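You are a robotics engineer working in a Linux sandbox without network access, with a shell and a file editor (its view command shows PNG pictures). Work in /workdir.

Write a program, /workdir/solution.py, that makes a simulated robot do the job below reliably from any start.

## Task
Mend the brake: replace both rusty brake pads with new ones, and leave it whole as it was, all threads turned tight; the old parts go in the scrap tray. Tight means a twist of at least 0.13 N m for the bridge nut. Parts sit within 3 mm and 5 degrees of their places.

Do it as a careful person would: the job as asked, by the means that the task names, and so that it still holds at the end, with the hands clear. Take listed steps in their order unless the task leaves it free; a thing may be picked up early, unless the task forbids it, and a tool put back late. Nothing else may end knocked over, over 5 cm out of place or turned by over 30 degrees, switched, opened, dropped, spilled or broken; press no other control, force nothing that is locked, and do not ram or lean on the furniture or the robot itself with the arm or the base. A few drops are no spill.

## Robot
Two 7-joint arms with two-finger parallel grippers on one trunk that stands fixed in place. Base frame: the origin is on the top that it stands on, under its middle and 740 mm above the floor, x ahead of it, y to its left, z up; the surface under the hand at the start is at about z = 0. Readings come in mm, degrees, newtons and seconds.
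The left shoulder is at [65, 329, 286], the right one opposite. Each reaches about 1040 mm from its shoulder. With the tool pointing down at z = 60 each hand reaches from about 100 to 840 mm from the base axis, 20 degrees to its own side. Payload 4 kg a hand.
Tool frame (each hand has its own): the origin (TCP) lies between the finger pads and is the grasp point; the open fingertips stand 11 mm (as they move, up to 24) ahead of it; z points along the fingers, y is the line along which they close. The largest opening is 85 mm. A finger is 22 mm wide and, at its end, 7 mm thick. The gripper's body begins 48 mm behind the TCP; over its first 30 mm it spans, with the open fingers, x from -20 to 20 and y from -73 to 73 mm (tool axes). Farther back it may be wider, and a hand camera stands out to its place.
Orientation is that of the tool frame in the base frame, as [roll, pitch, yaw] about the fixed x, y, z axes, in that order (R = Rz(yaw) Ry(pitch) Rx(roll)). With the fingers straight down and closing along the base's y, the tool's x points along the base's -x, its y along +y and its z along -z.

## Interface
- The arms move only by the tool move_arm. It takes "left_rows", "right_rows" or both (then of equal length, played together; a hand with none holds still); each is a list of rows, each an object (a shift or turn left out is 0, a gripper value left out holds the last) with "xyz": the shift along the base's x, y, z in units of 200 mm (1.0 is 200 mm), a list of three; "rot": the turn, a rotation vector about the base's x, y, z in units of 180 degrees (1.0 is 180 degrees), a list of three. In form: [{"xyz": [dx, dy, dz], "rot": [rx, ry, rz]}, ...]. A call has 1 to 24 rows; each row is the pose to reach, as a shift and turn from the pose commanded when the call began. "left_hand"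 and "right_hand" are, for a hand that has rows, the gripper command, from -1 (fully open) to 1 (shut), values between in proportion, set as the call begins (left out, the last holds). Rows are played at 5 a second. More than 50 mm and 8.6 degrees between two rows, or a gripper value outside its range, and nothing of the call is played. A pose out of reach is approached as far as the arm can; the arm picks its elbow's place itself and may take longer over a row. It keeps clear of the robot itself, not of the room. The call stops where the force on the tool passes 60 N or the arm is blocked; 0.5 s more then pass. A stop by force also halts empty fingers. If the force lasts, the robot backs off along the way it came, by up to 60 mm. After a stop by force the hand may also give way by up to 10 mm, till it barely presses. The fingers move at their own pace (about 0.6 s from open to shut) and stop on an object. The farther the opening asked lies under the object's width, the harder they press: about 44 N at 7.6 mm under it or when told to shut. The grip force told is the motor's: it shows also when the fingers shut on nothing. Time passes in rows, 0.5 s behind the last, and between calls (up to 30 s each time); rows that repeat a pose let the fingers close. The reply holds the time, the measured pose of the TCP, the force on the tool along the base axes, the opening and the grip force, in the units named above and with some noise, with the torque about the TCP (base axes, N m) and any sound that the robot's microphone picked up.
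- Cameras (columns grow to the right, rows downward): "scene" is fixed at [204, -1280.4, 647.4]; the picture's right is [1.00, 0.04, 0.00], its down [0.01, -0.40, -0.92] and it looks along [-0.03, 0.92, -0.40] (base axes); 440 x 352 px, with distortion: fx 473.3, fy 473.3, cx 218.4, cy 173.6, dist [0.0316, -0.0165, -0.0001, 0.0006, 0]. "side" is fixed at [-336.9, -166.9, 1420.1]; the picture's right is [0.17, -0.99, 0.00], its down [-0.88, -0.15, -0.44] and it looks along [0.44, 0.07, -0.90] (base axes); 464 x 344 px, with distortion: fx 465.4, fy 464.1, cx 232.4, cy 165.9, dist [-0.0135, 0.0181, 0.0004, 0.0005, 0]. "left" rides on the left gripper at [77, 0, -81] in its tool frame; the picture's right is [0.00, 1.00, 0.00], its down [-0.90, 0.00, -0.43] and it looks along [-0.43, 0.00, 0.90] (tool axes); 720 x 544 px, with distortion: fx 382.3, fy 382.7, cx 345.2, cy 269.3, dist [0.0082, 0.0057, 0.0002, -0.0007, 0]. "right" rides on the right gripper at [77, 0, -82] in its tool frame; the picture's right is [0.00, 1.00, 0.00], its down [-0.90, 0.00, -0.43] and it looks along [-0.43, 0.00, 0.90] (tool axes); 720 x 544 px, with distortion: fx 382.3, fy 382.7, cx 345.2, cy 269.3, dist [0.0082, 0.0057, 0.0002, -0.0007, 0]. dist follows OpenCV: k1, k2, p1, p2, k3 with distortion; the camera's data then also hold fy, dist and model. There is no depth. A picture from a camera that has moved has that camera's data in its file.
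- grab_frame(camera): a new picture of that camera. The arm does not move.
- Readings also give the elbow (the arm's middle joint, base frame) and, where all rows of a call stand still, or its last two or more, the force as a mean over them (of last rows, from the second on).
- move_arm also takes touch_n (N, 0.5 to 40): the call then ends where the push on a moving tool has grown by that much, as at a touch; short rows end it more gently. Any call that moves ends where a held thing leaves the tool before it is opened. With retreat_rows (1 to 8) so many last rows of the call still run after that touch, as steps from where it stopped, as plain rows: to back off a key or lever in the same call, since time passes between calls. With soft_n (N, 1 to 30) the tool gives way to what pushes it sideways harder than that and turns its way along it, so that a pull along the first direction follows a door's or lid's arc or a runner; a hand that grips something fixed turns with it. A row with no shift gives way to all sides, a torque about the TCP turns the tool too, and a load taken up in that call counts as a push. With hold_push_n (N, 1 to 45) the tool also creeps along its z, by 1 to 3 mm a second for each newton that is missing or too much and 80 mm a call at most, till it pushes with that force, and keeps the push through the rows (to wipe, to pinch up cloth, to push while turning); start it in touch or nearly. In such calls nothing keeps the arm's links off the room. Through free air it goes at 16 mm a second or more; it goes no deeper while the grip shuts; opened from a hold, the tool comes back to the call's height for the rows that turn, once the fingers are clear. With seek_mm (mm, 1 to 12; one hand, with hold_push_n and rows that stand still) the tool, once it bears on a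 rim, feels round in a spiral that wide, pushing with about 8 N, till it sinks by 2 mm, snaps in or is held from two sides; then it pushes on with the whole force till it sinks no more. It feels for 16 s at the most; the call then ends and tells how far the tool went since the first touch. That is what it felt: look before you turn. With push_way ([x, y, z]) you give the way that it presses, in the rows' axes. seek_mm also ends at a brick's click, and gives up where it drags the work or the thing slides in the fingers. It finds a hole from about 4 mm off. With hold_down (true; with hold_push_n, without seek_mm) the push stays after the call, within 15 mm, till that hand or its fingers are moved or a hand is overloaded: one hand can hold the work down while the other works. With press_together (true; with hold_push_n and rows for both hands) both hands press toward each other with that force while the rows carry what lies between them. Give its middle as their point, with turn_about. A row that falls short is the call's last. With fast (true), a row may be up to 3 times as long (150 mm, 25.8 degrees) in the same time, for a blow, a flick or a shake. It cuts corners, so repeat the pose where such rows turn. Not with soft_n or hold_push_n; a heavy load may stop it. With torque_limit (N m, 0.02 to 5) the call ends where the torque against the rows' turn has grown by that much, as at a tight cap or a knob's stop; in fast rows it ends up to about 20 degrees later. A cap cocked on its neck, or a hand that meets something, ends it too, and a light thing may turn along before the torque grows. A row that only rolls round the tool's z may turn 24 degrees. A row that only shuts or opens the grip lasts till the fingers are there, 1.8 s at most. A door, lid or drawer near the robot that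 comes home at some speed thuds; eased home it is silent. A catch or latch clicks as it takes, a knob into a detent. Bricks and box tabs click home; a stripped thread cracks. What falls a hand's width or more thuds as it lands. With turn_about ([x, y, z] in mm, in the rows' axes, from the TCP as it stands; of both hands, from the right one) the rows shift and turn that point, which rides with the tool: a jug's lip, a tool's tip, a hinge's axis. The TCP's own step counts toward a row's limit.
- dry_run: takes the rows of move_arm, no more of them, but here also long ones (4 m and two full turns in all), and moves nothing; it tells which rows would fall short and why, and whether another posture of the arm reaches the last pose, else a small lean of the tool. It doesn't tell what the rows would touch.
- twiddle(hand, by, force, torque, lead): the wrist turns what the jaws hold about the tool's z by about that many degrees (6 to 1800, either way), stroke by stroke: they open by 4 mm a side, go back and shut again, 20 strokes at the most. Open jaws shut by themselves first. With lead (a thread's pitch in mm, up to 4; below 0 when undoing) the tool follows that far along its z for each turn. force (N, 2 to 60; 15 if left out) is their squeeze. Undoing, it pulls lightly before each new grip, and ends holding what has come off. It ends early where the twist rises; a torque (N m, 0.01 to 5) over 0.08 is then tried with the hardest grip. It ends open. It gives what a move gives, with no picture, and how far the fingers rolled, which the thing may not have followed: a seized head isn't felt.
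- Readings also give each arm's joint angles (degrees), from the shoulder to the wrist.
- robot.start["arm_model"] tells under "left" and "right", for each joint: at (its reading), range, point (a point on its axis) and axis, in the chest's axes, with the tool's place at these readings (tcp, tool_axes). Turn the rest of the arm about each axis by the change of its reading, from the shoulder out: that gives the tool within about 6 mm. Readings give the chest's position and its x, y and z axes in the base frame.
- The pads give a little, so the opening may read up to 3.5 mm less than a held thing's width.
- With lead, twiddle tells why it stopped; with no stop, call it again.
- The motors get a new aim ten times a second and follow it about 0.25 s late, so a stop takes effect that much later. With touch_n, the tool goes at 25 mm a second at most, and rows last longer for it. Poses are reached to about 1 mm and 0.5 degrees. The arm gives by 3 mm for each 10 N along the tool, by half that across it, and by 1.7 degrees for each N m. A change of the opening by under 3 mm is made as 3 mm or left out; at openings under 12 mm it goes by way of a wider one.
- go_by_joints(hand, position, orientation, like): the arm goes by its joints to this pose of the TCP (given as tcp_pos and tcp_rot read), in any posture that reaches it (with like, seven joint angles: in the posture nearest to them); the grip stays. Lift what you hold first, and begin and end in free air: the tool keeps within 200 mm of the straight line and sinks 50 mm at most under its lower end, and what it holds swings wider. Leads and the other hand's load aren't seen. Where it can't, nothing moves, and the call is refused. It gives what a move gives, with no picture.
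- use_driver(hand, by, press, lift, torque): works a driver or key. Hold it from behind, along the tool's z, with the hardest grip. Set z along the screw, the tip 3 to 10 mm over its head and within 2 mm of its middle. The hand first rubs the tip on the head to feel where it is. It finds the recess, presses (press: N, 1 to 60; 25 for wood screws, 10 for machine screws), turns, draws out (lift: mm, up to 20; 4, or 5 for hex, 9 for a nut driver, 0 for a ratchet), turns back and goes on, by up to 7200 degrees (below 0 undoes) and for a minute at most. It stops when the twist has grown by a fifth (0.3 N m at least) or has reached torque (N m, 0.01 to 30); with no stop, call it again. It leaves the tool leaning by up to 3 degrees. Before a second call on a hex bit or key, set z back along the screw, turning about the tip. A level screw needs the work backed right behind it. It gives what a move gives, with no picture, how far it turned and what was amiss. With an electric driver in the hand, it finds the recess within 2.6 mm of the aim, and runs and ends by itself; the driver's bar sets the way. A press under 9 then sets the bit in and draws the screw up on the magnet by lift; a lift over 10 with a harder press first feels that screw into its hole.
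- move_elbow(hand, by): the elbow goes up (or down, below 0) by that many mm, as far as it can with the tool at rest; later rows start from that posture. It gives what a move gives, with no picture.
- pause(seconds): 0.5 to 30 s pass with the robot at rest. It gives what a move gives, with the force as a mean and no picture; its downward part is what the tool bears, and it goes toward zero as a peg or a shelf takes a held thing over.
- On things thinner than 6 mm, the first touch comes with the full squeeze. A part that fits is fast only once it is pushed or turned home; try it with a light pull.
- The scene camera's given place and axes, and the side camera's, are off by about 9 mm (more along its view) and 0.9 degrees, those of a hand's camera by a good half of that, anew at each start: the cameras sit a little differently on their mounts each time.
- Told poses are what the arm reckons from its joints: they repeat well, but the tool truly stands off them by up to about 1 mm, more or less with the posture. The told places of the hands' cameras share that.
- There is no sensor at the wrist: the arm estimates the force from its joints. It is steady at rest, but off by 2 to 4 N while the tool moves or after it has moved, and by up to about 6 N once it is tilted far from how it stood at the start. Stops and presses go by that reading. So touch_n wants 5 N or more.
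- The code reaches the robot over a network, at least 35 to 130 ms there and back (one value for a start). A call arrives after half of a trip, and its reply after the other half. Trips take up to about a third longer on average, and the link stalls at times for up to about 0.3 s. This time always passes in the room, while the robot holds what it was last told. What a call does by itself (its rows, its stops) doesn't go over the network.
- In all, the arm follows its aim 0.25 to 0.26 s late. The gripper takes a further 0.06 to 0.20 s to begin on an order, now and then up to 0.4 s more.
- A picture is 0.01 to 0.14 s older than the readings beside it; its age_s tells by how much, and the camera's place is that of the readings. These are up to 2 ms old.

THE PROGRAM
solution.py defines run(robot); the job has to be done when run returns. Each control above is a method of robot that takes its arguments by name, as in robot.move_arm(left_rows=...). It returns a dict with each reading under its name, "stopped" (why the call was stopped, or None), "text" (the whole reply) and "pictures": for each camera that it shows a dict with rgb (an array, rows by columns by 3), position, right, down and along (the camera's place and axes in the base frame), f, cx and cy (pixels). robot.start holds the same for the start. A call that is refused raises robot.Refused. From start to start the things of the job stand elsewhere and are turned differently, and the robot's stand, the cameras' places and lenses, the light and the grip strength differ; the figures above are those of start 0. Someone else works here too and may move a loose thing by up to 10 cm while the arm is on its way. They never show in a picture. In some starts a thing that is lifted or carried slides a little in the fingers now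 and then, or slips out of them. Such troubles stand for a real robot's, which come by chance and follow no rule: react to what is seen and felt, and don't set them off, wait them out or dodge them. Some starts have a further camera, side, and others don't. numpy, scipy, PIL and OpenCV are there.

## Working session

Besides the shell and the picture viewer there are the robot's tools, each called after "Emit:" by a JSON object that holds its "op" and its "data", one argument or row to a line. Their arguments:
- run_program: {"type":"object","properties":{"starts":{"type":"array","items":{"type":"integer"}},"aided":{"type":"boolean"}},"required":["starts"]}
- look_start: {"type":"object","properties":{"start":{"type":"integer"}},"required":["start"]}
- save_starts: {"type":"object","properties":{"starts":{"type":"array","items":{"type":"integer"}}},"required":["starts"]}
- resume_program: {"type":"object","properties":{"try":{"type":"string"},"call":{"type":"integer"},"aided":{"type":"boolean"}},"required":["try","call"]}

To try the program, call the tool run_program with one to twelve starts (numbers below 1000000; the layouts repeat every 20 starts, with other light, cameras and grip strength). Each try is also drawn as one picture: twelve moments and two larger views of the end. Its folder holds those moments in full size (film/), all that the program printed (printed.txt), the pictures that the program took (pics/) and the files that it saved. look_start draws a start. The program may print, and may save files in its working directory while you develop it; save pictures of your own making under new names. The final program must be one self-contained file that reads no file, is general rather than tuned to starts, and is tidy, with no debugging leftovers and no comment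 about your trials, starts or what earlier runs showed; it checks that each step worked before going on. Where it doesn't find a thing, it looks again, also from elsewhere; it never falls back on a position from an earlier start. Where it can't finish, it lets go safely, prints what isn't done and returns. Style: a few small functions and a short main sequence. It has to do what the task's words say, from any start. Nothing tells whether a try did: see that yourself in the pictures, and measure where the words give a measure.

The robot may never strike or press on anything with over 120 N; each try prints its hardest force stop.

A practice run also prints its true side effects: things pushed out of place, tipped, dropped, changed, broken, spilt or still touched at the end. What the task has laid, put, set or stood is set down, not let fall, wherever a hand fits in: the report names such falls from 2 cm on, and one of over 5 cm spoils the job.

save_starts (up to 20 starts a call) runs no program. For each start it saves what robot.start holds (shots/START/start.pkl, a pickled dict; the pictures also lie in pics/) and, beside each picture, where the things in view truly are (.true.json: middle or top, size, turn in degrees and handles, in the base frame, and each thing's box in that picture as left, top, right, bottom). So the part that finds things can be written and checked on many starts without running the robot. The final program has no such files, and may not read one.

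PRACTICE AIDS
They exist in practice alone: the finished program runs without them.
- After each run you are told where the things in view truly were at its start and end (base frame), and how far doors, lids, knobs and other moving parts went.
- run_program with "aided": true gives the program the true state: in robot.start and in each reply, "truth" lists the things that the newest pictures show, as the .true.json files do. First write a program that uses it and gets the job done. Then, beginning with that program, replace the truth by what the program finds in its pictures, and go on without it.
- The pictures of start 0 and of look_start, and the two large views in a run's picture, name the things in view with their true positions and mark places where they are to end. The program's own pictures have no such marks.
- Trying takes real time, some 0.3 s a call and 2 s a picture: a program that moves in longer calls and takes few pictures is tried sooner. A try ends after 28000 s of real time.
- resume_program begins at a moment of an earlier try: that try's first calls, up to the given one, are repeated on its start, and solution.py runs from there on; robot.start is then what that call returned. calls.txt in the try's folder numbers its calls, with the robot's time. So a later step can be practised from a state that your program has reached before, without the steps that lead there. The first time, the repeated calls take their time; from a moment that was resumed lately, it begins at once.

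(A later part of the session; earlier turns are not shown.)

```bash
cd /workdir && ls && cat build.sh && wc -l src/* && cat src/a_geom.py src/b_shapes.py src/c_fit.py
```

```text
aided.py
build.sh
collect_tail.py
crop.py
dev.py
ev.py
final.py
lib0.py
lib1.py
mont.py
pics
pr.sh
probe1.py
probe2.py
runs
shots
showfit.py
slips.py
solution.py
src
src_v1
start0
t1.py
t10.py
t11.py
t12.py
t13.py
t14.py
t15.py
t16.py
t2.py
t3.py
t4.py
t5.py
t6.py
t7.py
t8.py
t9.py
tq.py
tr.sh
v
cd /workdir; cat src/[a-g]_*.py > final.py; if [ "$1" = final ]; then cp final.py solution.py; else cat final.py src/z_dev.py > solution.py; fi; python3 -c "import ast;ast.parse(open('solution.py').read())"; wc -l solution.py
   81 src/a_geom.py
  175 src/b_shapes.py
  141 src/c_fit.py
   93 src/d_find.py
  167 src/e_arm.py
  246 src/f_bench.py
  373 src/g_job.py
  102 src/z_dev.py
 1378 total
"""Mend the brake: strip the caliper, swap both pads, and build it up again.

Lengths are in mm and angles in degrees. Poses are 4 x 4 matrices. The brake's
frame lies on the table between the studs, x along the bridge, y toward the
bracket. A part's frame lies in the middle of its underside.
"""
import itertools
from collections import namedtuple
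from functools import lru_cache

import cv2
import numpy as np
from scipy.ndimage import map_coordinates
from scipy.spatial import ConvexHull
from scipy.spatial.transform import Rotation

inv, norm = np.linalg.inv, np.linalg.norm


class Trouble(Exception):
    """A step did not work."""


class Missing(Trouble):
    """A thing was sought everywhere in vain."""


# ---------------------------------------------------------------- poses

def wrap(angle, period=360):
    return (angle + period / 2) % period - period / 2


def moved(step):
    """The pose for a shift and a rotation vector, six numbers."""
    pose = np.eye(4)
    pose[:3, :3] = cv2.Rodrigues(np.radians(np.array(step[3:], float)))[0]
    pose[:3, 3] = step[:3]
    return pose


def step_of(pose):
    return np.r_[pose[:3, 3], Rotation.from_matrix(pose[:3, :3]).as_rotvec(degrees=True)]


def at(x=0, y=0, z=0, yaw=0):
    return moved((x, y, z, 0, 0, yaw))


def tool(x, y, z, heading=0, lean=0):
    """The tool pointing down, its camera toward heading, leaning about its closing line."""
    return at(x, y, z, heading) @ moved((0, 0, 0, 180, 0, 0)) @ moved((0, 0, 0, 0, lean, 0))


def nudged(pose, frame, step):
    """The pose after a step that is given in another frame's axes."""
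    return frame @ moved(step) @ inv(frame) @ pose


def above(pose, height):
    return at(z=height) @ pose


def yaw_of(pose):
    return np.degrees(np.arctan2(pose[1, 0], pose[0, 0]))


def heading_of(pose):
    return np.degrees(np.arctan2(pose[0, 1], -pose[1, 1]))


def lean_of(pose):
    return np.degrees(np.arccos(min(1, abs(pose[2, 2]))))


def apart(a, b):
    return norm(a[:2, 3] - b[:2, 3])


def place(pose, points):
    return np.asarray(points, float) @ pose[:3, :3].T + pose[:3, 3]


# ---------------------------------------------------------------- shapes

TINTS = {'red': (1, -.5, -.5), 'blue': (-.8, 0, .8), 'yellow': (.4, .4, -.8),
         'black': (-.4, -.4, -.4), 'not red': (-1, .5, .5)}


class Solid:
    """A convex piece. If it is drawn, its outline is sought where its tint falls off, or else at any edge."""

    def __init__(self, points, colour=None, drawn=True):
        self.points, self.colour, self.drawn = np.array(points, float), colour, drawn
        self.tint = TINTS.get(colour, (0, 0, 0))
        self.flat = np.ptp(self.points, axis=0).min() == 0
        self.planes = None if self.flat else np.unique(ConvexHull(self.points).equations.round(4), axis=0)

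    def holds_any(self, points):
        return not self.flat and (points @ self.planes[:, :3].T + self.planes[:, 3] < -1).all(1).any()


def box(xs, ys, zs):
    return list(itertools.product(xs, ys, zs))


def ring(radius, z, x=0, y=0, sides=20):
    return [(x + radius * np.cos(a), y + radius * np.sin(a), z) for a in np.arange(sides) * 2 * np.pi / sides]


def corners(shape):
    return np.vstack([solid.points for solid in shape])


def gripper_shape(opening):
    w = opening / 2
    tip = np.sqrt(57.15 ** 2 - (w - 5) ** 2) - 32.1
    return [Solid(np.array(points) * (1, side, 1)) for side in (-1, 1) for points in (
        box((-11, 11), (w, w + 7), (tip, tip - 38)) + box((-8, 8), [w + 16], (tip - 8, tip - 38)),
        box((-14, 14), (w + 2, w + 25), [tip - 33]) + box((-20, 20), (5, 75), [-60]))]


@lru_cache
def hand_points(opening):
    """Points all over the fingers, the camera and the wrist."""
    pieces = [solid.points for solid in gripper_shape(opening)]
    pieces += [box((55, 100), (-25, 25), (-115, -70)), box((-45, 45), (-60, 60), (-360, -85))]
    return np.vstack([np.linspace(a, b, 4) for piece in pieces for a, b in itertools.combinations(piece, 2)])


def pad_shape(colour):
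    return [Solid(box((-30, 30), (-7, -2), (0, 40)), colour), Solid(box((-12, 12), (-7, -2), (40, 68)), colour),
            Solid(box((-27, 27), (-2, 7), (2, 38)))]


WRIST = (0, 0, -309)
STUDS = (-47, 47)
STAND = [Solid(box((-61.5, 61.5), (-41.3, 41.3), (104, 153.8)), 'red'),
         Solid(box((-30.8, 30.8), (-19.6, 19.6), [154]), 'not red'),
         Solid(box((-110.2, 110.2), (-70.2, 80.2), (0, 7.5)), 'black'),
         Solid(box((-41, 41), (42, 56), (0, 140)), 'black', drawn=False),
         Solid(box((-72, 72), (-5, 5), (25, 125)), 'steel', drawn=False),
         *[Solid(ring(7, 7, x, 46, 8) + ring(7, 14, x, 46, 8), 'steel', drawn=False) for x in (-56, 56)],
         *[Solid(ring(4, 154, x) + ring(4, 179, x) + ring(3.3, 180, x), 'steel') for x in STUDS]]
BRIDGE = [Solid(box((-62, 62), (-11, 11), (0, 12)), 'black'), *[Solid(ring(5, 12, x)) for x in STUDS]]
CLIP = [Solid(box((-78, 78), (-10, 10), (0, 2)), 'steel'),
        *[Solid(box((s * 76, s * 78), (-10, 10), (0, 20)), 'steel') for s in (-1, 1)],
        *[Solid(ring(5, 2, x)) for x in STUDS]]
NUT = [Solid(ring(9.9, 0, sides=6) + ring(9.9, 20.5, sides=6)), Solid(box((-4.95, 4.95), [8.6], (.5, 20)), 'steel'),
       Solid(ring(9.9, 20.5, sides=6), 'steel'),
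       Solid(ring(7, 19, sides=12) + ring(5.5, 22, sides=12) + ring(2, 24, sides=12), 'steel', drawn=False)]
TRAY = [Solid([p for x, y, _ in box((-75, 75), (-55, 55), [0])
               for p in ring(10, 35, x, y, 8) + ring(5, 0, x, y, 8)], 'yellow')]
TRAY_WALLS = [Solid(box(xs, ys, (0, 35))) for s in (-1, 1)
              for xs, ys in (((s * 79, s * 85), (-65, 65)), ((-85, 85), (s * 59, s * 65)))]

NUT_SEATS = [at(x, 0, 168) for x in STUDS]
PAD_SEATS = [at(0, -12, 111), at(0, 12, 111, 180)]
CLIP_SEAT, BRIDGE_SEAT = at(z=154), at(z=156)
NUT_FREE = 175.5


# ---------------------------------------------------------------- parts, and the ways to hold them

Hold = namedtuple('Hold', 'pose width')
Rest = namedtuple('Rest', 'pose period holds')
ACROSS, ALONG = (0, 180), (90, 270)
LEANS, SLANTS = (0, -15, 15, -30, 30), (0, -20, 20, -40, 40, -50, 50)
PLAY = 12


def holds(x, y, floor, width, headings, leans=(0,)):
    """Tool poses with the fingertips at x and y and their lowest corner at the height floor."""
    return [Hold(tool(x, y, floor + 11 * (np.cos(slant) + abs(np.sin(slant))), heading, lean) @ at(z=-13), width)
            for heading in headings for lean, slant in zip(leans, np.radians(leans))]


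class Part:
    """A thing of the job. It lies on the table (no holder), sits on the stand, or rides in a hand.

    Its rests are the ways in which it can lie, upright first. Each is given by its roll, the turn
    after which it looks the same again, and the holds that take it there. Its seat guides it over its depth.
    """

    def __init__(self, name, colour, shape, *rests, depth=0, body=None):
        self.name, self.colour, self.shape, self.depth, self.body = name, colour, shape, depth, body or shape
        self.holder, self.offset, self.seat, self.known, self.rests = None, None, None, False, []
        for roll, period, grips in rests:
            pose = moved((0, 0, 0, roll, 0, 0))
            _, ys, zs = place(pose, corners(shape[:3])).T
            pose = at(0, -(ys.min() + ys.max()) / 2 * (roll != 0), -zs.min()) @ pose
            self.rests.append(Rest(pose, period, [Hold(inv(pose) @ hold.pose, hold.width) for hold in grips]))
        self.size = np.ptp(corners(shape), axis=0).max()
        self.movable, self.long = bool(self.rests[0].holds), self.size > 100

    @property
    def pose(self):
        return self.offset if self.holder is None else self.holder.pose @ self.offset

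    def put(self, pose, holder=None):
        self.holder, self.offset, self.known = holder, pose if holder is None else inv(holder.pose) @ pose, True

    def lose(self):
        self.put(self.pose)
        self.known = False

    def rest_of(self, pose):
        return max(self.rests, key=lambda rest: rest.pose[2, :3] @ pose[2, :3])

    @property
    def rest(self):
        return self.rest_of(self.pose)

    @property
    def upright(self):
        return self.rest is self.rests[0]

    @property
    def level(self):
        return self.rest.pose[2, :3] @ self.pose[2, :3] > np.cos(np.radians(2))

    def base(self, pose):
        """The level frame right under the part in this pose."""
        under = pose @ inv(self.rest_of(pose).pose)
        return at(*under[:3, 3], yaw_of(under))

    def either_way(self, pose):
        """This pose and, unless that is the same, the one turned end for end about the part's main piece."""
        middle = at(*place(pose, corners(self.shape[:2]).mean(0)))
        return [pose, nudged(pose, middle, (0, 0, 0, 0, 0, 180))][:1 + (self.rest_of(pose).period == 360)]

    def turns(self, pose):
        """All poses in which the upright part looks as it does in this one."""
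        return [pose @ at(yaw=yaw) for yaw in range(0, 360, self.rests[0].period)]


def make_nut():
    standing = holds(0, 0, 3.5, 17, range(0, 360, 60))
    lying = holds(0, -8, 2, 19.8, ALONG, SLANTS) + holds(0, -2.5, 2, 24, ACROSS, LEANS)
    return Part('bridge nut', 'steel', NUT, (0, 60, standing), (90, 360, lying), depth=4.5)


def make_bridge():
    return Part('bridge', 'black', BRIDGE, (0, 180, holds(-27, 0, 2, 22, [0]) + holds(27, 0, 2, 22, [180])),
                (90, 180, holds(0, 0, 13, 12, ACROSS)), depth=24)


def make_clip():
    return Part('clip', 'steel', CLIP, (0, 180, holds(-74, 0, 1.3, 20, [0]) + holds(74, 0, 1.3, 20, [180])),
                (90, 360, holds(0, 9, 13, 2, ACROSS)), (180, 180, holds(0, 0, 13, 20, ACROSS)), depth=26)


def make_pad(name, colour):
    standing = holds(0, -4.5, 47, 5, ACROSS, LEANS) + holds(0, -4.5, 47, 24, ALONG, LEANS)
    return Part(name, colour, pad_shape(colour), (0, 360, standing), (90, 360, holds(0, -26, 1.2, 24, ALONG, SLANTS)),
                (-90, 360, holds(0, 26, 2, 24, ALONG, SLANTS)), depth=43)


# ---------------------------------------------------------------- fitting shapes to pictures

class View:
    """A picture of a hand camera, with the tool's pose and the things that may hide others."""

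    def __init__(self, picture, arm):
        self.rgb = cv2.GaussianBlur(picture['rgb'].astype(np.float32), (0, 0), 0.8)
        self.focus = np.array([picture['f'], picture.get('fy', picture['f'])])
        self.centre = np.array([picture['cx'], picture['cy']])
        self.dist = np.array(picture.get('dist', np.zeros(5)), float)
        self.arm, self.tool = arm, arm.pose
        self.hiders, self.masks = [(gripper_shape(arm.opening), self.tool)], None

    @property
    def camera(self):
        return self.tool @ self.arm.mount

    def project(self, points, camera=None):
        p = place(inv(self.camera if camera is None else camera), points)
        x, y = p[:, :2].T / np.maximum(p[:, 2], 1)
        k1, k2, p1, p2 = self.dist[:4]
        rr = np.minimum(x * x + y * y, 4)
        gain = 1 + k1 * rr + k2 * rr * rr + 2 * (p1 * y + p2 * x)
        return np.c_[x * gain + p2 * rr, y * gain + p1 * rr] * self.focus + self.centre

    def on_level(self, pixels, z):
        """Where the rays through these pixels meet the height z."""
        matrix = np.c_[np.diag([*self.focus, 0])[:, :2], [*self.centre, 1]]
        flat = cv2.undistortPoints(np.array(pixels, float).reshape(-1, 1, 2), matrix, self.dist)[:, 0]
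        rays, eye = np.c_[flat, np.ones(len(flat))] @ self.camera[:3, :3].T, self.camera[:3, 3]
        return eye + rays * ((z - eye[2]) / np.minimum(rays[:, 2], -1e-3))[:, None]

    def shows(self, pixels, margin=3):
        return np.all((pixels > margin) & (pixels < np.array(self.rgb.shape[1::-1]) - 1 - margin), axis=-1)

    def colours(self, pixels):
        where = np.moveaxis(pixels, -1, 0)[::-1]
        return np.stack([map_coordinates(self.rgb[..., c], where, order=1, mode='nearest') for c in range(3)], -1)

    def mask(self, colour):
        self.masks = self.masks or colour_masks(self.rgb)
        return self.masks[colour]

    def hidden(self, points, solids, pose, margin):
        points, eye = place(inv(pose), points), place(inv(pose), self.camera[:3, 3])
        result = np.zeros(len(points), bool)
        for planes in (s.planes for s in solids if not s.flat):
            start = points @ planes[:, :3].T + planes[:, 3] - margin
            slope = (eye - points) @ planes[:, :3].T + 1e-9
            enter = np.where(slope < 0, -start / slope, 0).max(1).clip(0)
            result |= enter < np.where(slope > 0, -start / slope, 1).min(1).clip(None, 1)
        return result

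    def outline(self, shape, pose):
        """The shape's visible outline: points in its own frame, outward normals in the picture, tints."""
        found = []
        for solid in (s for s in shape if s.drawn):
            pixels = self.project(place(pose, solid.points))
            loop = cv2.convexHull(pixels.astype(np.float32), returnPoints=False)[:, 0]
            sides = np.roll(pixels[loop], -1, 0) - pixels[loop]
            lengths = norm(sides, axis=1) + 1e-9
            count = int(np.clip(lengths.sum() / 3, 8, 160))
            along = (np.arange(count) + .5) * lengths.sum() / count
            i = np.searchsorted(lengths.cumsum(), along)
            share = ((lengths.cumsum()[i] - along) / lengths[i])[:, None]
            points = solid.points[loop[i]] * share + solid.points[np.roll(loop, -1)[i]] * (1 - share)
            world = place(pose, points)
            seen = self.shows(self.project(world))
            seen &= ~self.hidden(world, [s for s in shape if s is not solid], pose, -.2 if solid.flat else .2)
            nearer = world + (self.camera[:3, 3] - world) * .015
            for solids, where in self.hiders:
                seen &= ~self.hidden(nearer, solids, where, .8)
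            normals = sides[i][:, ::-1] * (1, -1) / lengths[i, None]
            found.append(np.c_[points, normals, np.tile(solid.tint, (count, 1))][seen])
        return np.split(np.vstack(found), (3, 5), axis=1)

    def contrast(self, pixels, normals, tints, gap=1.0):
        """How sharply the tint falls off across the outline at these pixels."""
        fall = self.colours(pixels - gap * normals) - self.colours(pixels + gap * normals)
        return np.where(tints.any(-1), (fall * tints).sum(-1), norm(fall, axis=-1) * .6)

    def edges(self, shape, pose, reach):
        """Outline points with the edge found within reach pixels of each, and how clear it is."""
        points, normals, tints = self.outline(shape, pose)
        offsets = np.arange(-reach - .5, reach + .6, .5)
        pixels = self.project(place(pose, points))
        rise = self.contrast(pixels[:, None] + offsets[:, None] * normals[:, None], normals[:, None], tints[:, None])
        before, here, after = rise[:, :-2], rise[:, 1:-1], rise[:, 2:]
        clear = np.where((here >= before) & (here > after), saturate(here), 0)
        i, k = np.arange(len(points)), (clear * np.exp(-.5 * (offsets[1:-1] / reach) ** 2)).argmax(1)
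        shift = offsets[k + 1] + (.25 * (after - before) / (2 * here - before - after + 1e-6))[i, k].clip(-.25, .25)
        return points, normals, pixels + shift[:, None] * normals, clear[i, k]


def saturate(contrast):
    return np.maximum(contrast - 4, 0) / (np.maximum(contrast - 4, 0) + 8)


def sweep(view, shape, pose, frame, spans):
    """The pose, within these spans of the frame's axes, whose outline lies best on edges."""
    points, normals, tints = (a[::1 + len(a) // 120] for a in view.outline(shape, pose))
    if len(points) < 8:
        return pose
    pixels, spans = view.project(place(pose, points)), np.array(spans)
    free = np.flatnonzero(spans)
    rates = np.array([view.project(place(nudged(pose, frame, np.eye(6)[k]), points)) - pixels for k in free])
    counts = (np.abs(rates).mean(1).max(1) * spans[free] / 1.5).clip(1, 8).astype(int)
    steps = np.array(list(itertools.product(*[np.linspace(-1, 1, 2 * n + 1) for n in counts])))
    scores = saturate(view.contrast(pixels + np.tensordot(steps * spans[free], rates, 1), normals, tints, 1.5))
    best = np.zeros(6)
    best[free] = steps[(scores.mean(1) - .03 * (steps ** 2).sum(1)).argmax()]
    return nudged(pose, frame, best * spans)


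def fit(views, shape, pose, frame, spread, mount_spread=(0,) * 6, starts=None):
    """Refine a pose, and the camera's mount if asked; give the share of its outline that lies on edges, and it."""
    arm = views[0].arm
    scale, origin, mount = np.r_[spread, mount_spread], pose, arm.mount
    free, state = np.flatnonzero(scale), np.zeros(12)

    def misses(state):
        where, camera = nudged(origin, frame, state[:6]), mount @ moved(state[6:])
        return np.concatenate([((view.project(place(where, points), view.tool @ camera) - edge) * normals).sum(1)
                               for view, (points, normals, edge, _) in zip(views, matches)])

    for reach in (4, 4, 3, 2):
        matches = [view.edges(shape, start, reach) for view, start in zip(views, starts or [pose] * len(views))]
        clear = np.concatenate([match[3] for match in matches])
        if len(clear) < 12:
            return 0., pose
        miss, change = misses(state), np.zeros(len(free))
        rates = np.array([(misses(state + .05 * np.eye(12)[k]) - miss) / .05 for k in free]).T
        for width in np.geomspace(40 if starts else reach, reach / 4, 7):
            weighted = rates.T * clear / (1 + ((miss + rates @ change) / width) ** 2) ** 2 / 4
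            change = -np.linalg.solve(weighted @ rates + np.diag(scale[free] ** -2.),
                                      weighted @ miss + state[free] / scale[free] ** 2)
        state[free] += change
        pose, arm.mount, starts = nudged(origin, frame, state[:6]), mount @ moved(state[6:]), None
    return np.sum((np.abs(misses(state)) < 1) & (clear > .3)) / (len(clear) + 10), pose
```

```bash
cd /workdir && cat src/d_find.py src/e_arm.py
```

```text
# ---------------------------------------------------------------- finding things by their colour

def colour_masks(sharp):
    """The pixels of each colour. Green is the table's; steel is grey that stands out from what is round it."""
    rgb = cv2.GaussianBlur(sharp, (0, 0), 1) + 2
    around = cv2.medianBlur(rgb.clip(1, 255).astype(np.uint8), 71).astype(np.float32)
    r, g, b = np.moveaxis(rgb / rgb[..., 1:2], -1, 0)
    light = rgb[..., 1]
    greenish = (r < .96) & (b < .98) & (light > 50)
    table = np.median(np.dstack([r, light, b])[greenish], 0) if greenish.sum() > 500 else (.86, 125, .85)
    redder, bluer = r - table[0], b - table[2]
    green = (.7 * redder + .3 * bluer < .075) & (np.abs(.3 * redder - .7 * bluer) < .15) & (light > 25)
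    bright = ~green & (light > 1.3 * around[..., 1])
    unlike = ~green & (np.abs(r - around[..., 0] / around[..., 1]) > .07) & (light > .7 * table[1])
    glint = sharp.mean(2) > 1.2 * np.maximum(cv2.medianBlur(sharp.mean(2).astype(np.uint8), 15), .8 * table[1])
    return {'green': green & ~glint,
            'red': (r > 1.47) & (np.abs(1 - b) < .13 * r) & (r * light > 45),
            'rust': (r > 1.27) & (r < 1.8) & (b > .64) & (b < .88),
            'blue': (r < .76 * b) & (b > 1.18) & (b * light > 35),
            'yellow': (b < .47) & (r < 1.67) & (light > 45),
            'black': ~green & (r < 1.25) & (light < .85 * table[1]),
            'steel': (r < 1.35) & (b > .6) & (b < 1.3) & (bright | unlike | glint)}


def paint(canvas, polygons, value):
    for pixels in polygons:
        cv2.fillConvexPoly(canvas, cv2.convexHull((pixels * 16).astype(np.int32)), value, shift=4)
    return canvas


def stencil(view, part, pose, scale):
    """Weights that reward a part's colour on it and punish it round it, and their corner in the scaled picture."""
    eye = place(inv(pose), view.camera[:3, 3])
    solids = sorted(part.shape, key=lambda solid: -norm(solid.points.mean(0) - eye))
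    hulls = [view.project(place(pose, solid.points)) * scale for solid in solids]
    mirrors = [solid.flat and np.ptp(place(pose, solid.points)[:, 2]) > 4 for solid in solids]
    coloured = [solid.colour == part.colour and not mirror for solid, mirror in zip(solids, mirrors)]
    own = np.vstack(list(itertools.compress(hulls, coloured)))
    corner = np.floor(own.min(0)) - 6
    inside = np.zeros((own.max(0) - corner + 7).astype(int).clip(13, 200)[::-1], np.float32)
    for hull, value in zip(hulls, coloured):
        paint(inside, [hull - corner], int(value))
    rim = cv2.dilate(inside, np.ones((9, 9))) - cv2.dilate(inside, np.ones((3, 3)))
    return inside / max(inside.sum(), 1) - rim / max(rim.sum(), 1), corner.astype(int)


def patches(view, colour):
    """The mask of a colour, undecided on known things of that colour; the size and middle of each patch in it."""
    known = paint(np.zeros(view.rgb.shape[:2], np.uint8), [
        view.project(place(pose, solid.points)) for index, (shape, pose) in enumerate(view.hiders)
        for solid in shape if index == 0 or solid.colour == colour], 1)
    mask = np.where(cv2.dilate(known, np.ones((3, 3))), .5, view.mask(colour)).astype(np.float32)
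    joined = cv2.morphologyEx((mask == 1).astype(np.uint8), cv2.MORPH_CLOSE, np.ones((5, 5)))
    _, _, stats, centres = cv2.connectedComponentsWithStats(joined)
    return mask, stats[1:], centres[1:]


def guesses(view, part, floor, wanted):
    """Rough poses of a part on a floor with their scores, one for each rest and each patch at a wanted place."""
    mask, stats, centres = patches(view, part.colour)
    points = corners([solid for solid in part.shape if solid.colour == part.colour])
    middle, size, found = (points.min(0) + points.max(0)) / 2, np.ptp(points, axis=0).max(), []
    for rest, (stat, centre) in itertools.product(part.rests, zip(stats, centres)):
        level = floor + place(rest.pose, middle)[2]
        spot = view.on_level([centre], level)[0]
        span = size * view.focus[0] / norm(spot - view.camera[:3, 3])
        if not .3 < stat[2:4].max() / span < 3 or stat[4] < max(20, span ** 2 / 100) or not wanted(spot):
            continue
        scale = min(1, 80 / span)
        small = np.pad(cv2.resize(mask, None, fx=scale, fy=scale, interpolation=cv2.INTER_AREA), 400,
                       constant_values=.5)
        reach, tried = int(span * scale * .6), []
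        for yaw in range(0, rest.period, 5 if part.long else 10):
            turn = at(z=floor, yaw=yaw) @ rest.pose
            pose = at(*(spot - place(turn, middle))[:2]) @ turn
            weights, corner = stencil(view, part, pose, scale)
            left, top = (corner + 400 - reach).clip(0, np.array(small.shape[::-1]) - 300)
            area = small[top:top + weights.shape[0] + 2 * reach, left:left + weights.shape[1] + 2 * reach]
            _, score, _, offset = cv2.minMaxLoc(cv2.matchTemplate(area, weights, cv2.TM_CCORR))
            pixel = centre + (np.array(offset) - reach) / scale
            tried.append((score, at(*(view.on_level([pixel], level)[0] - spot)[:2]) @ pose))
        found.append(max(tried, key=lambda t: t[0]))
    return found


def cover(view, part, pose):
    """How well the part's colour in the picture agrees with this pose, from -1 to 1."""
    weights, corner = stencil(view, part, pose, 1)
    size = np.array(weights.shape[::-1])
    middle = tuple(corner + (size - 1) / 2)
    return (weights * cv2.getRectSubPix(patches(view, part.colour)[0], tuple(size), middle)).sum()


# ---------------------------------------------------------------- moving an arm

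CROSSING = 235


class Arm:
    def __init__(self, robot, side, readings):
        self.robot, self.side, self.readings = robot, side, readings
        self.sign = 1 if side == 'left' else -1
        self.shoulder = np.add(readings['arm_model'][side]['point'][1], readings['chest position'])
        picture, camera = readings['pictures'][side], np.eye(4)
        camera[:3] = np.column_stack([picture[key] for key in ('right', 'down', 'along', 'position')])
        self.mount = inv(self.pose) @ moved(step_of(camera))
        self.calibrated, self.resting, self.load = False, False, None

    def read(self, name):
        return np.array(self.readings[f'{self.side}_{name}'], float)

    @property
    def pose(self):
        turn = Rotation.from_euler('xyz', self.read('tcp_rot'), degrees=True).as_rotvec(degrees=True)
        return moved(np.r_[self.read('tcp_pos'), turn])

    @property
    def opening(self):
        return float(self.read('gripper_width'))

    def look(self):
        return View(self.robot.grab_frame(camera=self.side)['pictures'][self.side], self)

    def bearing(self, pose):
        x, y = place(pose, WRIST)[:2] - self.shoulder[:2]
        return np.degrees(np.arctan2(y, x))

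    def twist(self, pose):
        """How far the wrist is rolled from the middle of its range in this pose."""
        return wrap(heading_of(pose) - self.bearing(pose))

    def strain(self, pose):
        """How awkward a pose is for this arm; infinite where it is out of reach."""
        wrist, twist = place(pose, WRIST) - self.shoulder, abs(self.twist(pose))
        to_other = norm(place(pose, WRIST)[:2] - self.shoulder[:2] * (1, -1))
        if not 245 < norm(wrist) < 728 or norm(wrist[:2]) < 150 or to_other < 130:
            return np.inf
        cramped = max(0, 270 - norm(wrist[:2])) + max(0, 220 - to_other)
        return max(0, norm(wrist) - 690) + cramped + max(twist / 20, twist - 115)

    def path(self, goals, stride=48, swing=8.2):
        """Poses along straight lines through the goals, turning the way that the wrist has room for."""
        start, poses = self.pose, []
        rolled = -self.sign * self.read('joint angles')[6]
        twist = rolled + wrap(self.twist(start) - rolled)
        for goal in goals:
            turn = wrap(heading_of(goal) - heading_of(start))
            twist += turn - wrap(self.bearing(goal) - self.bearing(start))
            if abs(twist) > 185 and (abs(turn) > 35 or apart(goal, start) > 60):
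                turn, twist = turn - 360 * np.sign(twist), twist - 360 * np.sign(twist)
            shift, lean = goal[:3, 3] - start[:3, 3], step_of(at(yaw=-turn) @ goal @ inv(start))[3:]
            count = int(max(norm(shift) / stride, np.hypot(turn, norm(lean)) / swing)) + 1
            for share in np.arange(1, count + 1) / count:
                poses.append(at(yaw=turn * share) @ moved(np.r_[0, 0, 0, lean * share]) @ start)
                poses[-1][:3, 3] = start[:3, 3] + shift * share
            start = goal
        return poses

    def steps_to(self, poses):
        here = self.pose
        return [np.r_[pose[:3, 3] - here[:3, 3], step_of(pose @ inv(here))[3:]] for pose in poses]

    def rows(self, steps):
        return {f'{self.side}_rows': [{'xyz': (s[:3] / 200).tolist(), 'rot': (s[3:] / 180).tolist()} for s in steps]}

    def play(self, steps, opening=None, **limits):
        """Play one call. Tells whether it was stopped; raises if the load is lost."""
        if opening is not None:
            limits[f'{self.side}_hand'] = float(np.clip(1 - 2 * opening / 85, -1, 1))
        width = self.opening
        try:
            self.readings.update(self.robot.move_arm(**self.rows(steps), **limits))
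        except self.robot.Refused as refusal:
            raise Trouble(f'a move was refused: {refusal}')
        stopped = self.readings['stopped']
        if self.load and (self.opening < width / 2 or 'left the tool' in (stopped or '')):
            part, self.load = self.load, None
            part.lose()
            raise Trouble(f'the {part.name} slipped out of the fingers')
        return bool(stopped)

    def reaches(self, goals):
        rows = self.rows(self.steps_to(self.path(goals, 400, 60)))
        try:
            return 'every row is in reach' in self.robot.dry_run(**rows)['text']
        except self.robot.Refused:
            return False

    def go(self, *goals, opening=None, slack=4):
        poses = self.path(goals)
        while poses:
            now, poses = poses[:21], poses[21:]
            stopped = self.play(self.steps_to(now), opening)
            miss = self.steps_to(now[-1:])[0]
            if stopped and slack < 10 or norm(miss[:3]) > slack or norm(miss[3:]) > slack:
                raise Trouble(f'the {self.side} arm did not get to {now[-1][:3, 3].round()}')

    def clear(self, pose, load=()):
        """This pose, raised where need be till the fingers and these points in them pass over all on the table."""
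        lowest = place(pose, [(0, 0, 25), *load])[:, 2].min()
        return above(pose, max(0, CROSSING - lowest))

    def route(self, start, goal, load=()):
        """Up, across and down."""
        if apart(start, goal) < 15:
            return [goal]
        raised = [(self.clear(pose, load), pose) for pose in (start, goal)]
        return [high for high, pose in raised if high[2, 3] > pose[2, 3] + 2] + [goal]

    @property
    def load_points(self):
        return place(self.load.offset, corners(self.load.shape)) if self.load else ()

    def travel(self, goal, opening=None):
        self.go(*self.route(self.pose, goal, self.load_points), opening=opening)

    def shift(self, rise=0., turn=0., stride=45, wait=0, hold=0, **options):
        """Move along and about the vertical, standing still for some rows before or after."""
        count = int(max(abs(rise) / stride, abs(turn) / 23.5)) + 1
        shares = [0] * wait + list(np.arange(1, count + 1) / count) + [1] * hold
        return self.play([share * np.array([0, 0, rise, 0, 0, turn]) for share in shares], **options)

    def feel_to(self, height, force, stride=4):
        """Move up or down to this height of the TCP, or till something stops it twice. Gives the way left."""
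        for _ in range(5):
            before = self.pose[2, 3]
            self.shift(height - before, stride=max(stride, abs(height - before) / 23), touch_n=force)
            if abs(self.pose[2, 3] - height) < 1.5 or abs(self.pose[2, 3] - before) < 1:
                break
        return abs(height - self.pose[2, 3])

    def grip(self, opening):
        self.shift(opening=opening)
        return self.opening

    def rise(self, height):
        if self.pose[2, 3] < height - 2:
            self.go(above(self.pose, height - self.pose[2, 3]), slack=60)

    def unwind(self):
        """Go by the joints to a plain posture, high over the table."""
        self.rise(380)
        try:
            self.readings.update(self.robot.go_by_joints(
                hand=self.side, position=[310, self.sign * 200, 450], orientation=[180, 0, -self.sign * 25],
                like=[30, 0, 0, 85, 0, 95, 0]))
        except self.robot.Refused as refusal:
            print(refusal)

    def fold(self, resting):
        """Swing the hand over its own shoulder, out of the other arm's way or back to the table."""
        way = [tool(x, self.sign * y, 460, self.sign * 40) for x, y in ((290, 220), (130, 400), (-150, 640))]
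        if resting and not self.resting:
            self.unwind()
            self.go(*way, slack=200)
        elif self.resting and not resting:
            self.go(*way[1::-1], slack=200)
        self.resting = resting
```

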